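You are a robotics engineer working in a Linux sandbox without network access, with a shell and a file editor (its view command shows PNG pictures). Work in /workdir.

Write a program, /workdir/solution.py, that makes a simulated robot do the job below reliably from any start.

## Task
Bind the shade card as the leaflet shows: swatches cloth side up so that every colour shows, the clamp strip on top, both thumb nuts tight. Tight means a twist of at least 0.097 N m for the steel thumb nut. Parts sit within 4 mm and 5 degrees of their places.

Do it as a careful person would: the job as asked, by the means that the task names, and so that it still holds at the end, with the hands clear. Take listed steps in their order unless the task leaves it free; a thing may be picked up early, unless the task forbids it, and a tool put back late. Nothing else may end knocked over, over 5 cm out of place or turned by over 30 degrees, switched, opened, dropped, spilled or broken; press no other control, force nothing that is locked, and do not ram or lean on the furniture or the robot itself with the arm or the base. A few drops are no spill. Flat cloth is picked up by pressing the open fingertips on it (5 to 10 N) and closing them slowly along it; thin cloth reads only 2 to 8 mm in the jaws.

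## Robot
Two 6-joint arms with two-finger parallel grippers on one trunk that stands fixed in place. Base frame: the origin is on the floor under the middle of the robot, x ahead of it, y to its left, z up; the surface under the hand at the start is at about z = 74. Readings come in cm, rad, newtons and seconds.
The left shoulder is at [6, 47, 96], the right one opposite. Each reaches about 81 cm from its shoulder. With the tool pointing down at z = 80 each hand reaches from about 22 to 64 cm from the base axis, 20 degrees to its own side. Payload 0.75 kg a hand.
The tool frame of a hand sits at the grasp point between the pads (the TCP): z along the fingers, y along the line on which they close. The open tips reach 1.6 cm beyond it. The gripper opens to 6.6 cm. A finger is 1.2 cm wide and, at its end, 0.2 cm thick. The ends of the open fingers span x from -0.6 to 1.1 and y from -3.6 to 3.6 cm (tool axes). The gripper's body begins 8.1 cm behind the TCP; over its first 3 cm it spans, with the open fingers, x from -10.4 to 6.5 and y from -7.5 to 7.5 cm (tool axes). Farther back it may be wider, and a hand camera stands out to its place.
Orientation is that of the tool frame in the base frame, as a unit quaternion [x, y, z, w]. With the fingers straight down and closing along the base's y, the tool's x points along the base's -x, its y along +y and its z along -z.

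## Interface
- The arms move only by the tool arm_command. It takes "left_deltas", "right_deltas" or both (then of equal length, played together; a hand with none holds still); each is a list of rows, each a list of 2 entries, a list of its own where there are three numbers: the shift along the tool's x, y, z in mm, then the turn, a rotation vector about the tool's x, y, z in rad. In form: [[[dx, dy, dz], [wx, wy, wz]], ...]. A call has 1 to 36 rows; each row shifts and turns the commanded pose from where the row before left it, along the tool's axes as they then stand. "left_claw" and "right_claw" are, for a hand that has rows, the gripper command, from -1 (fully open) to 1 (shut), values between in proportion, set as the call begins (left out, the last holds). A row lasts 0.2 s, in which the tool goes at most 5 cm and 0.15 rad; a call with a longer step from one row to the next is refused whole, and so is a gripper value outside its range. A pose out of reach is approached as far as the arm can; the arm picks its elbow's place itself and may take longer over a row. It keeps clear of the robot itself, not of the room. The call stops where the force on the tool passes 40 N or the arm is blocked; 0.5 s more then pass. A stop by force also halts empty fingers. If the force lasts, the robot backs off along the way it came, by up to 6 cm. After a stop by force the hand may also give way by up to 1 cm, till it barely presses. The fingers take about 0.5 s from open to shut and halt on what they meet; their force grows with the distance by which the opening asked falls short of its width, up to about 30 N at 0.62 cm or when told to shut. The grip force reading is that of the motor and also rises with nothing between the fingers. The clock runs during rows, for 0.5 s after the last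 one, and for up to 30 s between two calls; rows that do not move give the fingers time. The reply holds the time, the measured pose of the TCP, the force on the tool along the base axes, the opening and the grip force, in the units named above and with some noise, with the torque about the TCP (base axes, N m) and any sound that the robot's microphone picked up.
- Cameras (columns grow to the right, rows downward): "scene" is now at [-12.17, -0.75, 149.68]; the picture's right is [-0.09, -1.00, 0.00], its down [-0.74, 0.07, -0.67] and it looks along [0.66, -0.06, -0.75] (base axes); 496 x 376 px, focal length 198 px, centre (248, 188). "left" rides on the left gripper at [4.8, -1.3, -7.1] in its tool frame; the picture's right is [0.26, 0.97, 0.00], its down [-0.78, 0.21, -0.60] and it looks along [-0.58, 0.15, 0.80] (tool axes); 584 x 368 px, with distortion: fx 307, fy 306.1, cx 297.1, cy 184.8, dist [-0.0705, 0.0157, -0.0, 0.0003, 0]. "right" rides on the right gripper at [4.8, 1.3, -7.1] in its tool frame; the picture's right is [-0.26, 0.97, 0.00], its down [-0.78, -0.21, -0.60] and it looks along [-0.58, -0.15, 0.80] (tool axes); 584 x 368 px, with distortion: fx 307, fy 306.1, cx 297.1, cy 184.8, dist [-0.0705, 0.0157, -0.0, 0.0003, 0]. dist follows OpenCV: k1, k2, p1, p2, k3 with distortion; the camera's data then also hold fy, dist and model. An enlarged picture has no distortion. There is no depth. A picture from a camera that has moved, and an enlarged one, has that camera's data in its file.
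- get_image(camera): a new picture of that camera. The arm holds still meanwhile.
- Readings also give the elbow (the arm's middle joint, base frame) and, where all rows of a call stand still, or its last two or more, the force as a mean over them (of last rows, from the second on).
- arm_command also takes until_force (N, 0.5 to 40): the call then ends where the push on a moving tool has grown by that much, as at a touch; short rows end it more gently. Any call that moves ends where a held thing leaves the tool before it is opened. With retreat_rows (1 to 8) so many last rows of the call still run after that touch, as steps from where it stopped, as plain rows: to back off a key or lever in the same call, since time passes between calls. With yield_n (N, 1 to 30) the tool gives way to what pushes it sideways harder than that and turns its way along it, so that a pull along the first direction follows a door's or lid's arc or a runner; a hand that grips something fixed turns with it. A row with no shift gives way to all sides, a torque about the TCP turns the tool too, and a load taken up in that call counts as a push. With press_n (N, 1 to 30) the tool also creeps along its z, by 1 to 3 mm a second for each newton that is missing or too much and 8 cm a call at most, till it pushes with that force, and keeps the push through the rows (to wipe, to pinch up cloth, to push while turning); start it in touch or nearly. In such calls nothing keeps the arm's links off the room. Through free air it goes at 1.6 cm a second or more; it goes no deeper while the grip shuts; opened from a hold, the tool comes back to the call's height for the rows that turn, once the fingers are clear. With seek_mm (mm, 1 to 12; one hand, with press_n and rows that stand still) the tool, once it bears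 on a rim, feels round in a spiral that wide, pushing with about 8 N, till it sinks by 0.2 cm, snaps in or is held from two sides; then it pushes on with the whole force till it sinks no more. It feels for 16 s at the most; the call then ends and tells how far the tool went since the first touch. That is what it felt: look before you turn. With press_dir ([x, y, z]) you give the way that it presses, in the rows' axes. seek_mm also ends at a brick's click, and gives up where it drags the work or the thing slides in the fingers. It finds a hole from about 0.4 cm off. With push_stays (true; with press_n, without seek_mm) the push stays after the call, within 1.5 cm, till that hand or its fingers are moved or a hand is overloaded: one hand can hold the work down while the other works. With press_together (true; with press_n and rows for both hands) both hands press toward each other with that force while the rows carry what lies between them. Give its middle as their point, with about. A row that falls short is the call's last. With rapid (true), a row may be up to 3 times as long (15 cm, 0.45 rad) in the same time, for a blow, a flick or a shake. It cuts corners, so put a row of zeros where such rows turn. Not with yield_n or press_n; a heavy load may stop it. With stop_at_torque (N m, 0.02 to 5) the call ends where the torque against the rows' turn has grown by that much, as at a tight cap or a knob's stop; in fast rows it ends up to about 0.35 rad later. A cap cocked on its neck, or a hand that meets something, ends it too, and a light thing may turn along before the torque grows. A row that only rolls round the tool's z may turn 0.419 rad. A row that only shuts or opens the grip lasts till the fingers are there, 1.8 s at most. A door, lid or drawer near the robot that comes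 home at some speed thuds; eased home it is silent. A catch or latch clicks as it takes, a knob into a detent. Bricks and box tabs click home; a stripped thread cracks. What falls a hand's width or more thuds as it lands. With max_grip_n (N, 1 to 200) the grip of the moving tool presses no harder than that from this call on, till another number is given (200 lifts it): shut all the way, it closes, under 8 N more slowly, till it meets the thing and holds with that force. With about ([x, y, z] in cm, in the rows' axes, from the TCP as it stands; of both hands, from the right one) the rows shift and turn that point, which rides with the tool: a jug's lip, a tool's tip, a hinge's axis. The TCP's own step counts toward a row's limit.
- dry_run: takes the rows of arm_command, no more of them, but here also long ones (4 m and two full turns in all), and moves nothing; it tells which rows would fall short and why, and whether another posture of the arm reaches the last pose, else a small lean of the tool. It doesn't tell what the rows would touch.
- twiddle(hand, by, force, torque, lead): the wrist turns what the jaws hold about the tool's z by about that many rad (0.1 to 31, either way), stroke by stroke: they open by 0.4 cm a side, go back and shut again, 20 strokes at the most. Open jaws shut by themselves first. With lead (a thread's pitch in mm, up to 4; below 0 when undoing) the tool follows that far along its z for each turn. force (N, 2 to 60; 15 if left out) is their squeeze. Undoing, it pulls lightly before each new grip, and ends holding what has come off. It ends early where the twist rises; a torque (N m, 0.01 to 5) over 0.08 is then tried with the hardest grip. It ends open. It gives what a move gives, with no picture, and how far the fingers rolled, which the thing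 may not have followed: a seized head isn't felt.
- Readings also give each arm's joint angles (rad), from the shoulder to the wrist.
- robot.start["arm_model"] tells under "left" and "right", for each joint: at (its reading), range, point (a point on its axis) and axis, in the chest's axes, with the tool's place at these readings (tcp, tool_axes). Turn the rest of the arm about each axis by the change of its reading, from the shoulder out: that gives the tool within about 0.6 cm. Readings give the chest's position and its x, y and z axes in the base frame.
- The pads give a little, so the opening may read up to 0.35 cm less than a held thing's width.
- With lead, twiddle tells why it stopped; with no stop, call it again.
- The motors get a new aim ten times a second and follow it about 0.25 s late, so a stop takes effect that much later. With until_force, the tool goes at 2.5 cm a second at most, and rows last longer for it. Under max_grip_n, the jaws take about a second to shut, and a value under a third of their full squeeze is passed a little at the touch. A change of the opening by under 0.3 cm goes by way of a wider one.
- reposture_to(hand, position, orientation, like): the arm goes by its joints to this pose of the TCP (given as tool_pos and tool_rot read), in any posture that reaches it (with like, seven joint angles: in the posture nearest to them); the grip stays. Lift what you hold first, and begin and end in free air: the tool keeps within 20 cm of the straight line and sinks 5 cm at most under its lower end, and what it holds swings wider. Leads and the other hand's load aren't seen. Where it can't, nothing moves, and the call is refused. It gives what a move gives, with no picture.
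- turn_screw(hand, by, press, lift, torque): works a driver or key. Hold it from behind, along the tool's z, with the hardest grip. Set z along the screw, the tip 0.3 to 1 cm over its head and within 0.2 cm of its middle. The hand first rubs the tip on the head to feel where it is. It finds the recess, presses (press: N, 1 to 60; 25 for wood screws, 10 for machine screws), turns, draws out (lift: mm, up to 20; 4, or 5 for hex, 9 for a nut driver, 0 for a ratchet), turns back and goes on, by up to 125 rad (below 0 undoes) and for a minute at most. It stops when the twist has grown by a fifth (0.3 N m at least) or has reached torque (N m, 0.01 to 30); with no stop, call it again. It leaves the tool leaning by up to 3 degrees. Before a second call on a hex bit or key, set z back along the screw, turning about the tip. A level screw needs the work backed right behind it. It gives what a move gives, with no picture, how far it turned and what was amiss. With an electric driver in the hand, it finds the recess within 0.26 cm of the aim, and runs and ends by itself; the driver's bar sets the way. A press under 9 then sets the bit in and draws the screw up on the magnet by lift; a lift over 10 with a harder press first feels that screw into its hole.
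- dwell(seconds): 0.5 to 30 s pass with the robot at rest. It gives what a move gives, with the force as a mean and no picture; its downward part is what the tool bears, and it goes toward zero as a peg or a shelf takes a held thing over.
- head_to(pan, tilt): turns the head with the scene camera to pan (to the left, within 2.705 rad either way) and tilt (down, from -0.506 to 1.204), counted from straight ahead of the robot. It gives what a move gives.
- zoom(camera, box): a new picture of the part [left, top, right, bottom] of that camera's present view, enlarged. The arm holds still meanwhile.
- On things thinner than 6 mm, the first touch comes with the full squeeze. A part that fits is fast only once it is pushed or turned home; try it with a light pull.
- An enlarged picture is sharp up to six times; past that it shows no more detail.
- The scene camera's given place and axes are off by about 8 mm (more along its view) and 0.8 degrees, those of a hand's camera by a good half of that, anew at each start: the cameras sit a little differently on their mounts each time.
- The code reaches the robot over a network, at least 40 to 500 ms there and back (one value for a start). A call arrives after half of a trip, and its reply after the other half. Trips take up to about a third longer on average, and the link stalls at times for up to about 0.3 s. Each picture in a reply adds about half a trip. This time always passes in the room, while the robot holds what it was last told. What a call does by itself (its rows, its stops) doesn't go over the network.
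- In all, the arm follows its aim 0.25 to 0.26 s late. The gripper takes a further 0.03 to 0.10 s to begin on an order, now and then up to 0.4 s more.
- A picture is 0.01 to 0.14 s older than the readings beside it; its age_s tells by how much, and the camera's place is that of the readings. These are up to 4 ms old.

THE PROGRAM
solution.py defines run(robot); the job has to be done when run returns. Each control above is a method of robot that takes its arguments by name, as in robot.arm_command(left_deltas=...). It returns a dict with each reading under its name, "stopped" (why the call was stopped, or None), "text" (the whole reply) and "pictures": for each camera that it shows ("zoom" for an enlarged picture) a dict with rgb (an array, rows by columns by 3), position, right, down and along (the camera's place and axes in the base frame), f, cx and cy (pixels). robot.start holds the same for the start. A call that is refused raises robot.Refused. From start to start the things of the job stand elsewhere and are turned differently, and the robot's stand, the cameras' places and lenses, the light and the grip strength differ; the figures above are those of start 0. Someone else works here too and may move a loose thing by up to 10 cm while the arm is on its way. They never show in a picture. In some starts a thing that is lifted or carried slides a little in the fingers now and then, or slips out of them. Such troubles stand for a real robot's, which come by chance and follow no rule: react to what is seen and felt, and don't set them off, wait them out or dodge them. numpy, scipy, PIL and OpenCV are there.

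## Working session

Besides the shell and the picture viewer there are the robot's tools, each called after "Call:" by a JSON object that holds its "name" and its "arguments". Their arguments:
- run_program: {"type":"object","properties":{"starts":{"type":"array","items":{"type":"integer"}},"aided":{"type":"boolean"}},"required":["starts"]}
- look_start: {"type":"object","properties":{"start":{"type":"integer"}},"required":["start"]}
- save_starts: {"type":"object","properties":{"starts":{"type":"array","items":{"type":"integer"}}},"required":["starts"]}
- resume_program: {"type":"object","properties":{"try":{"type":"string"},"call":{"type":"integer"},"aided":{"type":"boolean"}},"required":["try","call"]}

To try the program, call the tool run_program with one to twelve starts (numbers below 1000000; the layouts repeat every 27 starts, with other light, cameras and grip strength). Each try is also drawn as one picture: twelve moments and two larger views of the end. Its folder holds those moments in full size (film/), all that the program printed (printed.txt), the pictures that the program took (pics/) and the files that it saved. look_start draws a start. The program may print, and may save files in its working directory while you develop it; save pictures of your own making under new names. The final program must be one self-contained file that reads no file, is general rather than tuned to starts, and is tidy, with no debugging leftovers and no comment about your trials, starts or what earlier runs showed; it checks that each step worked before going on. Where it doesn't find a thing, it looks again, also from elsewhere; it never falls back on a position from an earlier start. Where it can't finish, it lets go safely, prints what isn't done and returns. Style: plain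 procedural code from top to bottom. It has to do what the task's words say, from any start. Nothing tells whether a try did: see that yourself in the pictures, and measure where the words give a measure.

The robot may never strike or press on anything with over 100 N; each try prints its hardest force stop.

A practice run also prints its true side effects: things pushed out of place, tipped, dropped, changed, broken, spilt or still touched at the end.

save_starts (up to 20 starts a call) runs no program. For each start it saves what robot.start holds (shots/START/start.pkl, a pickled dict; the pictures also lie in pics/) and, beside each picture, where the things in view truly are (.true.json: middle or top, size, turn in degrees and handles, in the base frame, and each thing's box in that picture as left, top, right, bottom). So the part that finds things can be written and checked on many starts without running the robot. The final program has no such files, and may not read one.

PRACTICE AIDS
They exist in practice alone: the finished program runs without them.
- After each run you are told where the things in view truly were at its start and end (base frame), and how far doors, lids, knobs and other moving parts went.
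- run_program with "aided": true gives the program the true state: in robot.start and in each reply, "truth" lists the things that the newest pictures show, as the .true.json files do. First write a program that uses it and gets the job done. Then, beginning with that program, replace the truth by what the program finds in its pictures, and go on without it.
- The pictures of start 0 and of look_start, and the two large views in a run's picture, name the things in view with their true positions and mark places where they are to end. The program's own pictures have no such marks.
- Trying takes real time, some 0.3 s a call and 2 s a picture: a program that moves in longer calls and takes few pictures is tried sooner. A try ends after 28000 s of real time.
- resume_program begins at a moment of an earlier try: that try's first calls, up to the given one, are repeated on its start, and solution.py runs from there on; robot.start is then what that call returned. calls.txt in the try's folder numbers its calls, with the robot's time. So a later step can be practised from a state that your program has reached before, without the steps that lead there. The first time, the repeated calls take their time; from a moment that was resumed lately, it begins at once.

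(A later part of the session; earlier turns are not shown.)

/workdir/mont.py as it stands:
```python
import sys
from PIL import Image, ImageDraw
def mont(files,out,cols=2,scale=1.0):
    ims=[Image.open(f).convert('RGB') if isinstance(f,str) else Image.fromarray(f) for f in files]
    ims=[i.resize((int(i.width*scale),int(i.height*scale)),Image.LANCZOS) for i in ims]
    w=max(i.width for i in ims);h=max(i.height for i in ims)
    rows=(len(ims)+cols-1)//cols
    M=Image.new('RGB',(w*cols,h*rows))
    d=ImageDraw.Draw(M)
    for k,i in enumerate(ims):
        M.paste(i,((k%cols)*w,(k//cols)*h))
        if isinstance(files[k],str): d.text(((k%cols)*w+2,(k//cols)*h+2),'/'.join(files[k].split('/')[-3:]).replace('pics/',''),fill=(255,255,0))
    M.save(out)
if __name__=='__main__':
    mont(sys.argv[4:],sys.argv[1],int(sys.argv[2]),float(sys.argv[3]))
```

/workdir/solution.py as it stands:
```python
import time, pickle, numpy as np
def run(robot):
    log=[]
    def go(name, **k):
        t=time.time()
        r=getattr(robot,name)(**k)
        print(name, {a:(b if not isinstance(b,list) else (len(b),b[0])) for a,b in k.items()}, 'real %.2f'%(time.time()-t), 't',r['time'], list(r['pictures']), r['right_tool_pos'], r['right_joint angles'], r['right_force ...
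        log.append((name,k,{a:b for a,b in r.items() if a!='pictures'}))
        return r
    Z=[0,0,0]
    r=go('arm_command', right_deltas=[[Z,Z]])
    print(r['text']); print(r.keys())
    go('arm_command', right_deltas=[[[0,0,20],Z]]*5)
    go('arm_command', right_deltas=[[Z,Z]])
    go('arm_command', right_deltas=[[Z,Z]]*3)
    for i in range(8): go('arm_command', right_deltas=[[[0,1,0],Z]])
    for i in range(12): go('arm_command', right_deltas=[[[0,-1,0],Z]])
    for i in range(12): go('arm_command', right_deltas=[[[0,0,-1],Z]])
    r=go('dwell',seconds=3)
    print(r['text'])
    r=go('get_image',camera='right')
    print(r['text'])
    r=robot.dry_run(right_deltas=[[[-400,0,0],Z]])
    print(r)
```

```bash
cd /workdir; cat $(ls -d runs/* | tail -1)/printed.txt | cut -c1-600
```

```text
arm_command {'right_deltas': (1, [[0, 0, 0], [0, 0, 0]])} real 0.75 t 0.8 [] [38.75, -25.12, 102.11] [0.59, 0.129, 0.0, 1.539, -0.002, 1.485, 0.588] [0.9, -0.4, 1.0] None
time: 0.8
left_tool_pos: [28.1, 7.02, 104.67]
left_tool_rot: [0.0, 1.0, 0.007, -0.004]
left_force: [-5.0, 8.9, -6.7]
left_mean force: [-4.27, 7.04, -5.07]
left_wrist_torque: [-0.19, -0.21, -0.01]
left_grip_width: 6.6
left_gripper_force: 0.0
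left_joint angles: [1.065, 0.361, 0.0, 1.122, 0.002, 1.677, 1.065]
left_elbow: [13.81, 32.89, 122.0]
right_tool_pos: [38.75, -25.12, 102.11]
right_tool_rot: [-0.001, 1.0, -0.004, -0.004]
right_force: [0.9, -0.4, 1.0]
right_mean force: [1.66, 0.51, 1.1]
right_wrist_torque: [0.03, 0.01, 0.0]
right_grip_width: 6.6
right_gripper_force: 0.0
right_joint angles: [0.59, 0.129, 0.0, 1.539, -0.002, 1.485, 0.588]
right_elbow: [14.1, -41.6, 124.99]
right joints allow a turn about the tool's z of: [2.443, -3.491]
chest position: [0.01, -0.01, 96.0]
chest axes: [[1.0, 0.0, 0.0], [0.0, 1.0, 0.0], [0.0, 0.0, 1.0]]
head pan, tilt: [-0.087, 0.841]
dict_keys(['stopped', 'text', 'time', 'left_tool_pos', 'left_tool_rot', 'left_force', 'left_mean force', 'left_wrist_torque', 'left_grip_width', 'left_gripper_force', 'left_joint angles', 'left_elbow', 'right_tool_pos', 'right_tool_rot', 'right_force', 'right_mean force', 'right_wrist_torque', 'right_grip_width', 'right_gripper_force', 'right_joint angles', 'right_elbow', "right joints allow a turn about the tool's z of", 'chest position', 'chest axes', 'head pan, tilt', 'truth', 'pictures'])
arm_command {'right_deltas': (5, [[0, 0, 20], [0, 0, 0]])} real 1.35 t 2.5 [] [38.82, -25.07, 92.95] [0.59, 0.194, 0.0, 1.766, -0.003, 1.178, 0.588] [0.7, 1.1, 5.6] None
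arm_command {'right_deltas': (1, [[0, 0, 0], [0, 0, 0]])} real 0.74 t 3.3 [] [38.79, -25.1, 92.83] [0.59, 0.194, 0.0, 1.768, -0.003, 1.176, 0.588] [1.3, 0.3, 5.2] None
arm_command {'right_deltas': (3, [[0, 0, 0], [0, 0, 0]])} real 1.11 t 4.5 [] [38.77, -25.11, 92.79] [0.59, 0.195, 0.0, 1.768, -0.003, 1.176, 0.588] [1.1, 0.0, 4.4] None
arm_command {'right_deltas': (1, [[0, 1, 0], [0, 0, 0]])} real 0.91 t 5.4 [] [38.74, -25.08, 92.68] [0.592, 0.197, 0.0, 1.77, -0.003, 1.175, 0.592] [-2.5, -2.5, 3.1] None
arm_command {'right_deltas': (1, [[0, 1, 0], [0, 0, 0]])} real 1.25 t 6.2 [] [38.73, -25.08, 92.66] [0.592, 0.199, 0.0, 1.77, -0.003, 1.175, 0.592] [-1.6, -2.7, 2.1] None
arm_command {'right_deltas': (1, [[0, 1, 0], [0, 0, 0]])} real 0.79 t 7.0 [] [38.66, -24.96, 92.6] [0.595, 0.201, 0.0, 1.77, -0.003, 1.175, 0.593] [-4.0, -2.5, 1.5] None
arm_command {'right_deltas': (1, [[0, 1, 0], [0, 0, 0]])} real 0.85 t 7.9 [] [38.68, -24.94, 92.57] [0.595, 0.201, 0.0, 1.77, -0.003, 1.173, 0.593] [-4.9, -2.5, 1.8] None
arm_command {'right_deltas': (1, [[0, 1, 0], [0, 0, 0]])} real 0.95 t 8.7 [] [38.61, -24.83, 92.55] [0.599, 0.201, 0.0, 1.768, -0.003, 1.173, 0.597] [-5.9, -4.6, 2.1] None
arm_command {'right_deltas': (1, [[0, 1, 0], [0, 0, 0]])} real 0.86 t 9.6 [] [38.58, -24.79, 92.46] [0.6, 0.204, 0.0, 1.768, -0.003, 1.173, 0.597] [-7.6, -5.3, 1.2] None
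arm_command {'right_deltas': (1, [[0, 1, 0], [0, 0, 0]])} real 0.99 t 10.4 [] [38.57, -24.73, 92.47] [0.6, 0.204, 0.0, 1.768, -0.003, 1.173, 0.599] [-8.5, -6.0, 0.1] None
arm_command {'right_deltas': (1, [[0, 1, 0], [0, 0, 0]])} real 1.40 t 11.2 [] [38.58, -24.6, 92.44] [0.604, 0.208, 0.0, 1.765, -0.003, 1.173, 0.602] [-9.6, -6.6, -1.6] None
arm_command {'right_deltas': (1, [[0, -1, 0], [0, 0, 0]])} real 0.83 t 12.1 [] [38.6, -24.58, 92.45] [0.604, 0.208, 0.0, 1.765, -0.003, 1.173, 0.602] [-8.9, -5.4, 0.0] None
arm_command {'right_deltas': (1, [[0, -1, 0], [0, 0, 0]])} real 0.74 t 12.9 [] [38.61, -24.58, 92.45] [0.604, 0.209, 0.0, 1.763, -0.003, 1.173, 0.602] [-6.2, -2.9, -0.2] None
arm_command {'right_deltas': (1, [[0, -1, 0], [0, 0, 0]])} real 0.73 t 13.8 [] [38.65, -24.58, 92.43] [0.604, 0.209, 0.0, 1.763, -0.003, 1.173, 0.602] [-4.5, -1.6, 1.1] None
arm_command {'right_deltas': (1, [[0, -1, 0], [0, 0, 0]])} real 0.82 t 14.6 [] [38.69, -24.63, 92.43] [0.602, 0.209, 0.0, 1.763, -0.003, 1.173, 0.6] [0.2, 1.0, 1.7] None
arm_command {'right_deltas': (1, [[0, -1, 0], [0, 0, 0]])} real 0.76 t 15.4 [] [38.74, -24.73, 92.41] [0.599, 0.209, 0.0, 1.763, -0.003, 1.173, 0.597] [3.2, 2.2, 3.1] None
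arm_command {'right_deltas': (1, [[0, -1, 0], [0, 0, 0]])} real 1.21 t 16.3 [] [38.73, -24.75, 92.39] [0.599, 0.209, 0.0, 1.765, -0.003, 1.173, 0.597] [2.3, 2.6, 3.4] None
arm_command {'right_deltas': (1, [[0, -1, 0], [0, 0, 0]])} real 0.78 t 17.1 [] [38.74, -24.89, 92.3] [0.595, 0.209, 0.0, 1.766, -0.002, 1.173, 0.595] [3.7, 3.4, 3.4] None
arm_command {'right_deltas': (1, [[0, -1, 0], [0, 0, 0]])} real 0.77 t 17.9 [] [38.76, -25.02, 92.26] [0.592, 0.209, 0.0, 1.77, -0.002, 1.171, 0.592] [3.5, 4.1, 2.6] None
arm_command {'right_deltas': (1, [[0, -1, 0], [0, 0, 0]])} real 0.86 t 18.8 [] [38.65, -25.12, 92.09] [0.592, 0.209, 0.0, 1.775, -0.002, 1.169, 0.59] [5.8, 3.4, 1.7] None
arm_command {'right_deltas': (1, [[0, -1, 0], [0, 0, 0]])} real 0.82 t 19.6 [] [38.66, -25.16, 92.08] [0.59, 0.209, 0.0, 1.775, -0.002, 1.169, 0.59] [4.6, 4.0, 1.6] None
arm_command {'right_deltas': (1, [[0, -1, 0], [0, 0, 0]])} real 0.66 t 20.5 [] [38.71, -25.29, 92.07] [0.588, 0.209, 0.0, 1.777, -0.002, 1.169, 0.586] [5.9, 5.0, 1.3] None
arm_command {'right_deltas': (1, [[0, -1, 0], [0, 0, 0]])} real 1.35 t 21.3 [] [38.71, -25.44, 92.01] [0.585, 0.209, 0.0, 1.778, -0.002, 1.169, 0.585] [6.2, 5.4, 0.6] None
arm_command {'right_deltas': (1, [[0, 0, -1], [0, 0, 0]])} real 0.83 t 22.2 [] [38.72, -25.48, 92.01] [0.583, 0.209, 0.0, 1.78, -0.002, 1.169, 0.583] [4.6, 4.0, -0.1] None
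arm_command {'right_deltas': (1, [[0, 0, -1], [0, 0, 0]])} real 1.02 t 23.0 [] [38.71, -25.49, 92.01] [0.583, 0.208, 0.0, 1.78, -0.002, 1.169, 0.583] [4.6, 4.0, -0.5] None
arm_command {'right_deltas': (1, [[0, 0, -1], [0, 0, 0]])} real 0.96 t 23.9 [] [38.65, -25.54, 92.01] [0.583, 0.208, 0.0, 1.78, -0.002, 1.173, 0.583] [-0.1, 1.1, -2.4] None
arm_command {'right_deltas': (1, [[0, 0, -1], [0, 0, 0]])} real 0.92 t 24.7 [] [38.65, -25.54, 92.03] [0.583, 0.208, 0.0, 1.78, -0.002, 1.173, 0.583] [0.2, 1.0, -3.2] None
arm_command {'right_deltas': (1, [[0, 0, -1], [0, 0, 0]])} real 0.85 t 25.6 [] [38.61, -25.57, 92.04] [0.583, 0.208, 0.0, 1.78, -0.002, 1.176, 0.583] [1.5, 2.0, -2.5] None
arm_command {'right_deltas': (1, [[0, 0, -1], [0, 0, 0]])} real 1.60 t 26.4 [] [38.57, -25.59, 92.03] [0.583, 0.208, 0.0, 1.778, -0.002, 1.18, 0.583] [-0.5, -0.7, -4.8] None
arm_command {'right_deltas': (1, [[0, 0, -1], [0, 0, 0]])} real 0.82 t 27.2 [] [38.54, -25.62, 92.06] [0.583, 0.208, 0.0, 1.778, -0.002, 1.183, 0.583] [-0.5, -0.2, -4.5] None
arm_command {'right_deltas': (1, [[0, 0, -1], [0, 0, 0]])} real 0.84 t 28.1 [] [38.55, -25.63, 92.1] [0.583, 0.208, 0.0, 1.778, -0.002, 1.183, 0.583] [-0.6, 0.8, -5.2] None
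arm_command {'right_deltas': (1, [[0, 0, -1], [0, 0, 0]])} real 0.84 t 28.9 [] [38.49, -25.65, 92.19] [0.583, 0.206, 0.0, 1.775, -0.002, 1.19, 0.583] [-0.7, -0.9, -5.9] None
arm_command {'right_deltas': (1, [[0, 0, -1], [0, 0, 0]])} real 0.76 t 29.7 [] [38.52, -25.65, 92.25] [0.581, 0.206, 0.0, 1.773, -0.002, 1.192, 0.583] [-1.2, -0.8, -5.5] None
arm_command {'right_deltas': (1, [[0, 0, -1], [0, 0, 0]])} real 0.73 t 30.6 [] [38.47, -25.68, 92.28] [0.581, 0.206, 0.0, 1.772, -0.002, 1.196, 0.583] [-0.1, -0.6, -5.7] None
arm_command {'right_deltas': (1, [[0, 0, -1], [0, 0, 0]])} real 1.17 t 31.4 [] [38.47, -25.69, 92.34] [0.581, 0.206, 0.0, 1.772, -0.002, 1.197, 0.583] [-0.9, -0.4, -5.8] None
dwell {'seconds': 3} real 2.39 t 35.1 [] [38.52, -25.64, 92.46] [0.581, 0.204, 0.0, 1.768, -0.002, 1.199, 0.583] [0.3, 1.1, -5.1] None
time: 35.1
left_tool_pos: [28.12, 7.0, 104.67]
left_tool_rot: [0.0, 1.0, 0.007, -0.005]
left_force: [-0.7, 0.6, 0.6]
left_mean force: [-0.28, 0.28, 0.08]
left_wrist_torque: [0.01, 0.01, 0.01]
left_grip_width: 6.6
left_gripper_force: 0.1
left_joint angles: [1.065, 0.361, 0.0, 1.121, 0.002, 1.677, 1.065]
left_elbow: [13.81, 32.8, 122.0]
right_tool_pos: [38.52, -25.64, 92.46]
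right_tool_rot: [0.001, 1.0, -0.009, -0.011]
right_force: [0.3, 1.1, -5.1]
right_mean force: [0.1, 0.45, -5.46]
right_wrist_torque: [0.08, -0.18, 0.0]
right_grip_width: 6.6
right_gripper_force: 0.1
right_joint angles: [0.581, 0.204, 0.0, 1.768, -0.002, 1.199, 0.583]
right_elbow: [16.01, -40.48, 124.21]
chest position: [0.01, -0.01, 96.0]
chest axes: [[1.0, 0.0, 0.0], [0.0, 1.0, 0.0], [0.0, 0.0, 1.0]]
head pan, tilt: [-0.087, 0.841]
Traceback (most recent call last):
  File "solution.py", line 21, in run
    r=go('get_image',camera='right')
  File "solution.py", line 7, in go
    print(name, {a:(b if not isinstance(b,list) else (len(b),b[0])) for a,b in k.items()}, 'real %.2f'%(time.time()-t), 't',r['time'], list(r['pictures']), r['right_tool_pos'], r['right_joint angles'], r['right_force'], r['stopped'])
                                                                                                                            ~^^^^^^^^
KeyError: 'time'
```

```bash
cd /workdir
cat > x_lib.py <<'E'
import time, pickle
import numpy as np, cv2
from scipy.spatial.transform import Rotation as Rot
np.set_printoptions(precision=2,suppress=True,linewidth=170)
SH={'left':np.array([6,47,96.]),'right':np.array([6,-47,96.])}
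SG={'left':-1,'right':1}
def rz(a): c,s=np.cos(a),np.sin(a); return np.array([[c,-s,0],[s,c,0],[0,0,1.]])
def ry(a): c,s=np.cos(a),np.sin(a); return np.array([[c,0,s],[0,1,0],[-s,0,c]])
def rx(a): c,s=np.cos(a),np.sin(a); return np.array([[1,0,0],[0,c,-s],[0,s,c]])
def pose(R,p): T=np.eye(4);T[:3,:3]=R;T[:3,3]=p;return T
inv=np.linalg.inv
rad=np.radians
def fk(h,q):
    s=SG[h];R=rz(s*q[0])@ry(q[1]);p=SH[h]+R@[5.955,0,30];R=R@ry(q[2]);p=p+R@[0,0,30]
    R=R@rz(s*q[3])@ry(q[4])@rz(s*q[5]);return pose(R,p+R@[0,0,19.97])
def ik(h,T):
    s=SG[h];w=T[:3,3]-19.97*T[:3,2]-SH[h]
    a=np.arctan2(w[1],w[0]);r=np.hypot(w[0],w[1]);d=np.linalg.norm(w);U=np.hypot(5.955,30);o=np.arctan2(5.955,30)
    if d>U+30-0.01: return None
    b=np.arccos((d*d-U*U-900)/(60*U));q2=np.arctan2(r,w[2])-np.arctan2(30*np.sin(b),U+30*np.cos(b))-o;q3=b+o
    M=(rz(a)@ry(q2+q3)).T@T[:3,:3]
    return np.array([s*a,q2,q3,s*np.arctan2(M[1,2],M[0,2]),np.arccos(M[2,2]),s*np.arctan2(M[2,1],-M[2,0])])
def aim(p,head,tilt=0,flip=True):
    R=rz(rad(head))@ry(np.pi-rad(tilt))
    return pose(R@rz(np.pi) if flip else R,p)
S={}
def call(name,**k):
    r=getattr(S['robot'],name)(**k)
    if 'time' in r: S['r']=r
    if r.get('stopped'): print('STOP',r['stopped'])
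    S['log'].append((name,k,{a:(b if a!='pictures' else {c:{e:f for e,f in d.items() if e!='rgb'} for c,d in b.items()}) for a,b in r.items()},dict(S['cmd'])))
    return r
def begin(robot):
    S.update(robot=robot,r=robot.start,log=[],cmd={})
    if 'time' not in robot.start: call('dwell',seconds=0.5)
    for h in SH: S['cmd'][h]=meas(h)
def end(): pickle.dump(S['log'],open('log.pkl','wb'))
def meas(h): r=S['r'];return pose(Rot.from_quat(r[h+'_tool_rot']).as_matrix(),r[h+'_tool_pos'])
def joints(h): return np.delete(S['r'][h+'_joint angles'],2)
def rows(h,Ts):
    out=[];A=S['cmd'][h]
    for B in Ts:
        D=inv(A)@B;out.append([(D[:3,3]*10).tolist(),Rot.from_matrix(D[:3,:3]).as_rotvec().tolist()]);A=B
    return out
def play(h,Ts,claw=None,**k):
    for i in range(0,len(Ts),36):
        c=Ts[i:i+36];a={h+'_deltas':rows(h,c)}
        if claw is not None: a[h+'_claw']=claw
        S['cmd'][h]=c[-1]
        r=call('arm_command',**a,**k)
        if r['stopped']: S['cmd'][h]=meas(h);break
    return r
def seg(A,B,step=3,turn=0.14):
    w=Rot.from_matrix(A[:3,:3].T@B[:3,:3]).as_rotvec();d=B[:3,3]-A[:3,3]
    n=int(max(1,np.ceil(np.linalg.norm(d)/step),np.ceil(np.linalg.norm(w)/turn)))
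    return [pose(A[:3,:3]@Rot.from_rotvec(w*i/n).as_matrix(),A[:3,3]+d*i/n) for i in range(1,n+1)]
def line(h,B,step=3,hold=0,**k): return play(h,seg(S['cmd'][h],B,step)+[B]*hold,**k)
def jmove(h,B,hold=0,**k):
    q0=ik(h,S['cmd'][h]);q1=ik(h,B)
    for n in range(1,200):
        Ts=[fk(h,q0+(q1-q0)*i/n) for i in range(1,n+1)]
        R=np.array(rows(h,Ts))
        if np.linalg.norm(R[:,0],axis=1).max()<42 and np.linalg.norm(R[:,1],axis=1).max()<0.148: break
    return play(h,Ts+[B]*hold,**k)
def snap(c,box=None):
    if box is None: return call('get_image',camera=c)['pictures'][c]
    return call('zoom',camera=c,box=[int(b) for b in box])['pictures']['zoom']
def rep(h,tag=''):
    D=meas(h);C=S['cmd'][h];r=S['r']
    print(len(S['log']),tag,'t',r['time'],'pos',D[:3,3],'err',D[:3,3]-C[:3,3],np.degrees(Rot.from_matrix(D[:3,:3]@C[:3,:3].T).as_rotvec()),'F',r[h+'_force'],'w',r[h+'_grip_width'],r[h+'_gripper_force'])
def run(robot):
    begin(robot)
    t=time.time()
    try: main()
    finally: end(); print('real',time.time()-t)
E
cat > e1.py <<'E'
def main():
    jmove('left',aim([28,45,100],0,0,False))
    jmove('right',aim([28,-42,100],0,0,False))
    call('head_to',pan=0,tilt=0.9)
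    p=snap('scene')
    f=p['f']
    snap('scene',[248-0.6*f,188-0.4*f,248+0.6*f,188+0.5*f])
    snap('scene',[248-0.58*f,188-0.2*f,248+0.02*f,188+0.25*f])
    snap('scene',[248-0.02*f,188-0.2*f,248+0.58*f,188+0.25*f])
    for h,y in (('left',32),('right',-30)):
        jmove(h,aim([29,y,92],-40*np.sign(y),0,True));rep(h)
        snap(h)
        line(h,aim([29,y,82],-40*np.sign(y),10,True));rep(h)
        snap(h)
        snap(h,[140,90,440,280])
        line(h,S['cmd'][h],claw=0.5,hold=2);rep(h)
        snap(h,[140,90,440,280])
        line(h,S['cmd'][h],claw=1,hold=2);rep(h)
        snap(h,[140,90,440,280])
        line(h,aim([29,y,92],-40*np.sign(y),0,True),claw=-1)
    h='right'
    jmove(h,aim([59.6,-21.3,86],0,28),hold=3);rep(h);snap(h)
    line(h,aim([59.6,-21.3,81],0,28),hold=3);rep(h);snap(h);snap(h,[140,90,440,280])
    snap('scene',[248+0.1*f,188-0.25*f,248+0.4*f,188-0.02*f])
    line(h,aim([55,-21.3,90],0,28))
    jmove(h,aim([35,0,90],0,20),hold=3);rep(h);snap(h)
    line(h,aim([35,0,84],0,0),hold=3);rep(h);snap(h);snap(h,[140,140,440,330])
E
cat x_lib.py e1.py > solution.py
```

```text
(no output)
```

Call:
{"name": "run_program", "arguments": {"starts": [17,44], "aided": true}}

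```text
start 17: the program ran to its end; ended at 46 s after 40 calls; force stops 0; side effects: none; picture: runs/005_start17/film.png
truly, at the start (base frame, cm): shade card base middle [44.7, 2.5, 77.3], turned 96.0 degrees; blue swatch middle [51.5, -21.2, 76.6], turned -91.0 degrees; red swatch middle [52.0, 18.3, 76.6], turned -91.0 degrees; green swatch middle [50.3, 38.3, 76.6], turned -91.0 degrees; yellow swatch middle [48.7, -10.6, 76.6], turned -91.0 degrees; grey swatch middle [48.2, 28.4, 76.6], turned -91.0 degrees; clamp strip middle [55.4, -32.2, 76.6], turned -91.0 degrees; steel thumb nut middle [49.1, -38.1, 75.9], turned -29.0 degrees; steel thumb nut middle [57.8, -10.1, 75.9], turned 20.0 degrees; pink face towel middle [44.4, -52.6, 76.3], its own corners [[52.6, -52.9, 75.7], [50.3, -60.5, 74.7], [46.9, -62.7, 75.8], [36.8, -45.1, 81.9]], 38% lying open; swatch board middle [51.9, 3.8, 75.2], turned -91.0 degrees; towel basket middle [54.5, -53.6, 77.0], turned -90.0 degrees
truly, at the end (base frame, cm): shade card base middle [44.7, 2.5, 77.3], turned 96.0 degrees; blue swatch middle [51.5, -21.2, 76.6], turned -91.0 degrees; red swatch middle [52.0, 18.3, 76.6], turned -91.0 degrees; green swatch middle [50.3, 38.3, 76.6], turned -91.0 degrees; yellow swatch middle [48.7, -10.6, 76.6], turned -91.0 degrees; grey swatch middle [48.2, 28.4, 76.6], turned -91.0 degrees; swatch board middle [51.9, 3.8, 75.2], turned -91.0 degrees
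8  t 10.5 pos [29.08 31.86 92.54] err [ 0.08 -0.14  0.54] [-0.77 -0.45 -0.24] F [0.4, -0.4, 5.5] w 6.59 0.0
10  t 12.1 pos [29.03 31.8  82.57] err [ 0.03 -0.2   0.57] [-0.87 -0.68 -0.09] F [1.8, -2.0, 5.2] w 6.59 0.0
13  t 13.8 pos [28.98 31.82 82.37] err [-0.02 -0.18  0.37] [-0.84 -0.56  0.05] F [-1.6, 0.8, 4.3] w 1.69 0.0
15  t 15.3 pos [28.96 31.84 82.32] err [-0.04 -0.16  0.32] [-0.84 -0.56  0.05] F [-2.8, 1.0, 3.2] w 0.0 25.8
18  t 21.1 pos [ 29.08 -30.27  92.35] err [ 0.08 -0.27  0.35] [ 0.44 -0.21  0.5 ] F [-2.3, -3.0, 1.2] w 6.59 0.0
20  t 22.6 pos [ 29.46 -29.83  82.79] err [0.46 0.17 0.79] [ 0.61 -0.89 -0.19] F [1.2, 0.0, 5.5] w 6.59 0.1
23  t 24.4 pos [ 29.37 -29.78  82.61] err [0.37 0.22 0.61] [ 0.73 -0.84 -0.4 ] F [0.3, 1.1, 3.4] w 1.67 0.1
25  t 25.9 pos [ 29.34 -29.79  82.59] err [0.34 0.21 0.59] [ 0.66 -0.76  0.08] F [-0.9, 0.0, 4.0] w 0.0 26.0
29  t 37.2 pos [ 59.34 -21.37  86.26] err [-0.26 -0.07  0.26] [ 0.06  0.23 -0.22] F [-10.7, -6.4, 1.2] w 6.59 0.0
31  t 39.0 pos [ 59.81 -21.2   81.64] err [0.21 0.1  0.64] [ 0.36 -0.38 -0.03] F [0.9, 0.9, 4.2] w 6.59 0.1
36  t 43.6 pos [35.24 -0.11 90.18] err [ 0.24 -0.11  0.18] [-0.32 -0.73 -0.17] F [-5.0, -13.3, -2.0] w 6.59 0.0
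38  t 45.7 pos [35.05 -0.01 84.17] err [ 0.05 -0.01  0.17] [-0.34 -0.57 -0.11] F [-9.3, -14.7, 0.4] w 6.59 0.2
real 48.452658891677856

start 44: the program ran to its end; ended at 49 s after 40 calls; force stops 0; side effects: none; picture: runs/005_start44/film.png
truly, at the start (base frame, cm): shade card base middle [44.7, 2.5, 77.3], turned 96.0 degrees; blue swatch middle [51.5, -21.2, 76.6], turned -91.0 degrees; red swatch middle [52.1, 18.3, 76.6], turned -91.0 degrees; green swatch middle [50.3, 38.3, 76.6], turned -91.0 degrees; yellow swatch middle [48.7, -10.7, 76.6], turned -91.0 degrees; grey swatch middle [48.2, 28.4, 76.6], turned -91.0 degrees; clamp strip middle [55.4, -32.2, 76.6], turned -91.0 degrees; steel thumb nut middle [57.8, -10.1, 75.9], turned 20.0 degrees; swatch board middle [51.9, 3.8, 75.2], turned -91.0 degrees
truly, at the end (base frame, cm): shade card base middle [44.7, 2.5, 77.3], turned 96.0 degrees; blue swatch middle [51.5, -21.2, 76.6], turned -91.0 degrees; red swatch middle [52.1, 18.3, 76.6], turned -91.0 degrees; green swatch middle [50.3, 38.3, 76.6], turned -91.0 degrees; yellow swatch middle [48.7, -10.7, 76.6], turned -91.0 degrees; grey swatch middle [48.2, 28.4, 76.6], turned -91.0 degrees; swatch board middle [51.9, 3.8, 75.2], turned -91.0 degrees
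8  t 11.2 pos [29.05 32.05 92.56] err [0.05 0.05 0.56] [-0.63 -0.38 -0.24] F [-0.4, 1.3, 3.9] w 6.6 0.0
10  t 12.9 pos [29.15 31.51 82.62] err [ 0.15 -0.49  0.62] [-0.76 -0.34  0.04] F [0.8, -2.7, 4.3] w 6.6 0.0
13  t 15.0 pos [29.14 31.61 82.38] err [ 0.14 -0.39  0.38] [-0.62 -0.65 -0.08] F [2.1, -0.8, 4.2] w 1.6 0.1
15  t 16.7 pos [29.11 31.61 82.37] err [ 0.11 -0.39  0.37] [-1.   -0.39 -0.23] F [-0.1, -0.8, 2.3] w 0.0 17.4
18  t 22.4 pos [ 29.17 -30.21  92.5 ] err [ 0.17 -0.21  0.5 ] [ 0.77 -0.45  0.35] F [-1.2, -2.2, 3.3] w 6.6 0.1
20  t 24.1 pos [ 29.35 -29.62  82.75] err [0.35 0.38 0.75] [ 0.49 -0.56 -0.18] F [2.1, 0.5, 4.2] w 6.6 0.0
23  t 26.2 pos [ 29.3  -29.63  82.65] err [0.3  0.37 0.65] [ 0.65 -0.63 -0.28] F [-0.3, -1.1, 3.3] w 1.6 0.0
25  t 27.9 pos [ 29.26 -29.64  82.6 ] err [0.26 0.36 0.6 ] [ 0.61 -0.51 -0.42] F [-1.2, -2.2, 4.6] w 0.0 17.9
29  t 39.3 pos [ 59.39 -21.2   86.15] err [-0.21  0.1   0.15] [ 0.58  0.46 -0.45] F [-12.1, -6.9, 1.8] w 6.56 0.1
31  t 41.1 pos [ 59.8  -21.09  81.53] err [0.2  0.21 0.53] [ 0.64 -0.13 -0.19] F [1.9, 1.9, 4.3] w 6.56 0.0
36  t 46.1 pos [35.23 -0.31 90.12] err [ 0.23 -0.31  0.12] [-0.02 -0.51  0.11] F [-6.6, -14.2, -1.0] w 6.56 0.0
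38  t 48.1 pos [35.08  0.01 84.27] err [0.08 0.01 0.27] [ 0.11 -0.57 -0.11] F [-10.0, -14.7, -0.4] w 6.56 0.0
real 48.34410285949707
```

```bash
cd /workdir; ls runs; for d in $(ls -d runs/* | tail -2); do cat $d/printed.txt | cut -c1-200; done; ls $d $d/pics | tr '\n' ' '
```

```text
003_start0
004_start0
005_start17
005_start44
8  t 10.5 pos [29.08 31.86 92.54] err [ 0.08 -0.14  0.54] [-0.77 -0.45 -0.24] F [0.4, -0.4, 5.5] w 6.59 0.0
10  t 12.1 pos [29.03 31.8  82.57] err [ 0.03 -0.2   0.57] [-0.87 -0.68 -0.09] F [1.8, -2.0, 5.2] w 6.59 0.0
13  t 13.8 pos [28.98 31.82 82.37] err [-0.02 -0.18  0.37] [-0.84 -0.56  0.05] F [-1.6, 0.8, 4.3] w 1.69 0.0
15  t 15.3 pos [28.96 31.84 82.32] err [-0.04 -0.16  0.32] [-0.84 -0.56  0.05] F [-2.8, 1.0, 3.2] w 0.0 25.8
18  t 21.1 pos [ 29.08 -30.27  92.35] err [ 0.08 -0.27  0.35] [ 0.44 -0.21  0.5 ] F [-2.3, -3.0, 1.2] w 6.59 0.0
20  t 22.6 pos [ 29.46 -29.83  82.79] err [0.46 0.17 0.79] [ 0.61 -0.89 -0.19] F [1.2, 0.0, 5.5] w 6.59 0.1
23  t 24.4 pos [ 29.37 -29.78  82.61] err [0.37 0.22 0.61] [ 0.73 -0.84 -0.4 ] F [0.3, 1.1, 3.4] w 1.67 0.1
25  t 25.9 pos [ 29.34 -29.79  82.59] err [0.34 0.21 0.59] [ 0.66 -0.76  0.08] F [-0.9, 0.0, 4.0] w 0.0 26.0
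29  t 37.2 pos [ 59.34 -21.37  86.26] err [-0.26 -0.07  0.26] [ 0.06  0.23 -0.22] F [-10.7, -6.4, 1.2] w 6.59 0.0
31  t 39.0 pos [ 59.81 -21.2   81.64] err [0.21 0.1  0.64] [ 0.36 -0.38 -0.03] F [0.9, 0.9, 4.2] w 6.59 0.1
36  t 43.6 pos [35.24 -0.11 90.18] err [ 0.24 -0.11  0.18] [-0.32 -0.73 -0.17] F [-5.0, -13.3, -2.0] w 6.59 0.0
38  t 45.7 pos [35.05 -0.01 84.17] err [ 0.05 -0.01  0.17] [-0.34 -0.57 -0.11] F [-9.3, -14.7, 0.4] w 6.59 0.2
real 48.452658891677856
8  t 11.2 pos [29.05 32.05 92.56] err [0.05 0.05 0.56] [-0.63 -0.38 -0.24] F [-0.4, 1.3, 3.9] w 6.6 0.0
10  t 12.9 pos [29.15 31.51 82.62] err [ 0.15 -0.49  0.62] [-0.76 -0.34  0.04] F [0.8, -2.7, 4.3] w 6.6 0.0
13  t 15.0 pos [29.14 31.61 82.38] err [ 0.14 -0.39  0.38] [-0.62 -0.65 -0.08] F [2.1, -0.8, 4.2] w 1.6 0.1
15  t 16.7 pos [29.11 31.61 82.37] err [ 0.11 -0.39  0.37] [-1.   -0.39 -0.23] F [-0.1, -0.8, 2.3] w 0.0 17.4
18  t 22.4 pos [ 29.17 -30.21  92.5 ] err [ 0.17 -0.21  0.5 ] [ 0.77 -0.45  0.35] F [-1.2, -2.2, 3.3] w 6.6 0.1
20  t 24.1 pos [ 29.35 -29.62  82.75] err [0.35 0.38 0.75] [ 0.49 -0.56 -0.18] F [2.1, 0.5, 4.2] w 6.6 0.0
23  t 26.2 pos [ 29.3  -29.63  82.65] err [0.3  0.37 0.65] [ 0.65 -0.63 -0.28] F [-0.3, -1.1, 3.3] w 1.6 0.0
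25  t 27.9 pos [ 29.26 -29.64  82.6 ] err [0.26 0.36 0.6 ] [ 0.61 -0.51 -0.42] F [-1.2, -2.2, 4.6] w 0.0 17.9
29  t 39.3 pos [ 59.39 -21.2   86.15] err [-0.21  0.1   0.15] [ 0.58  0.46 -0.45] F [-12.1, -6.9, 1.8] w 6.56 0.1
31  t 41.1 pos [ 59.8  -21.09  81.53] err [0.2  0.21 0.53] [ 0.64 -0.13 -0.19] F [1.9, 1.9, 4.3] w 6.56 0.0
36  t 46.1 pos [35.23 -0.31 90.12] err [ 0.23 -0.31  0.12] [-0.02 -0.51  0.11] F [-6.6, -14.2, -1.0] w 6.56 0.0
38  t 48.1 pos [35.08  0.01 84.27] err [0.08 0.01 0.27] [ 0.11 -0.57 -0.11] F [-10.0, -14.7, -0.4] w 6.56 0.0
real 48.34410285949707
runs/005_start44: calls.txt film film.png log.pkl pics printed.txt solution.py  runs/005_start44/pics: 000_left.json 000_left.png 000_right.json 000_right.png 000_scene.json 000_scene.png 005_scene.json 005_scene.png 006_zoom.json 006_zoom.png 007_zoom.json 007_zoom.png 008_zoom.json 008_zoom.png 010_left.json 010_left.png 013_left.json 013_left.png 014_zoom.json 014_zoom.png 016_zoom.json 016_zoom.png 018_zoom.json 018_zoom.png 022_right.json 022_right.png 025_right.json 025_right.png 026_zoom.json 026_zoom.png 028_zoom.json 028_zoom.png 030_zoom.json 030_zoom.png 036_right.json 036_right.png 038_right.json 038_right.png 039_zoom.json 039_zoom.png 040_zoom.json 040_zoom.png 044_right.json 044_right.png 046_right.json 046_right.png 048_zoom.json 048_zoom.png 
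```

```bash
cd /workdir && d=runs/005_start17/pics; python3 mont.py m.png 3 1 $d/00[678]*.png $d/013*.png $d/014*.png $d/016*.png $d/018*.png $d/036*.png $d/038*.png $d/039*.png $d/040*.png $d/044*.png $d/046*.png $d/048*.png $d/025*.png
```

```text
Traceback (most recent call last):
  File "/workdir/mont.py", line 15, in <module>
    mont(sys.argv[4:],sys.argv[1],int(sys.argv[2]),float(sys.argv[3]))
    ~~~~^^^^^^^^^^^^^^^^^^^^^^^^^^^^^^^^^^^^^^^^^^^^^^^^^^^^^^^^^^^^^^
  File "/workdir/mont.py", line 4, in mont
    ims=[Image.open(f).convert('RGB') if isinstance(f,str) else Image.fromarray(f) for f in files]
         ~~~~~~~~~~^^^
FileNotFoundError: [Errno 2] No such file or directory: 'runs/005_start17/pics/036*.png'
```

View /workdir/m.png

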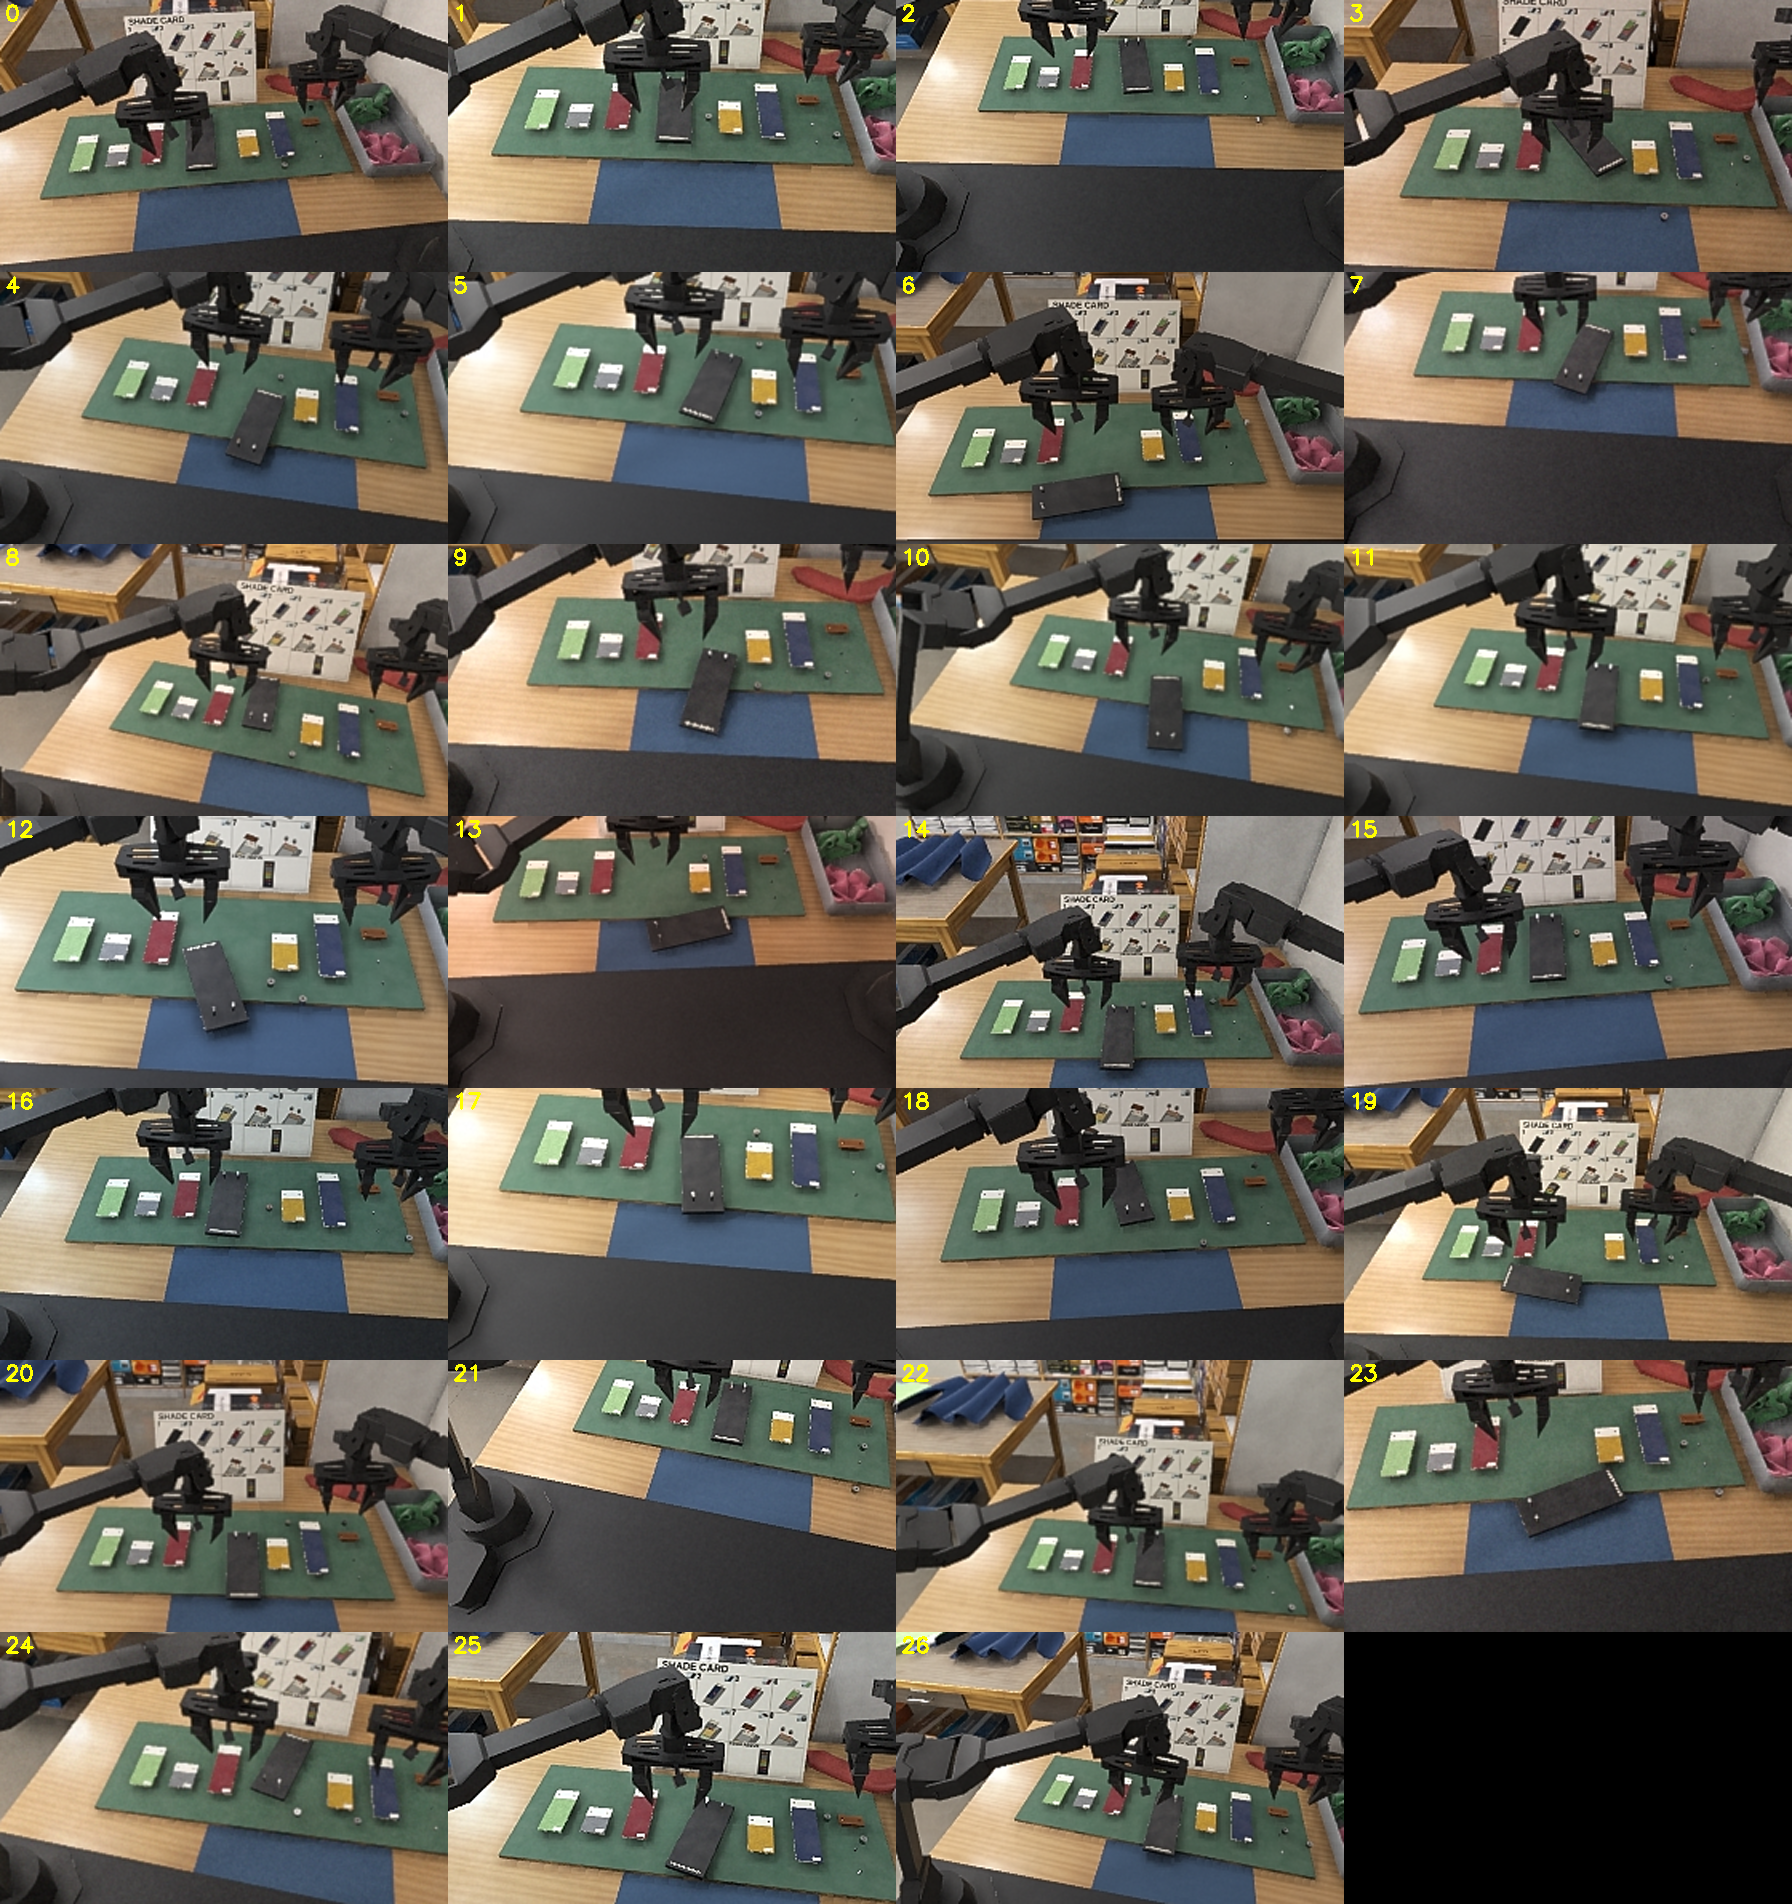

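```bash
cd /workdir && rm -f m.png && python3 - <<'E'
import glob
from mont import mont
f=sorted(glob.glob('runs/005_start17/pics/*.png'))
print([x.split('/')[-1] for x in f])
sel=[4,5,6,8,9,10,11,17,18,19,20,21,22,23,13]
mont([f[i] for i in sel if i<len(f)],'m.png',3,1)
E
```

```text
['000_left.png', '000_right.png', '000_scene.png', '005_scene.png', '006_zoom.png', '007_zoom.png', '008_zoom.png', '010_left.png', '013_left.png', '014_zoom.png', '016_zoom.png', '018_zoom.png', '022_right.png', '024_right.png', '025_zoom.png', '027_zoom.png', '029_zoom.png', '035_right.png', '037_right.png', '038_zoom.png', '039_zoom.png', '043_right.png', '045_right.png', '046_zoom.png']
```

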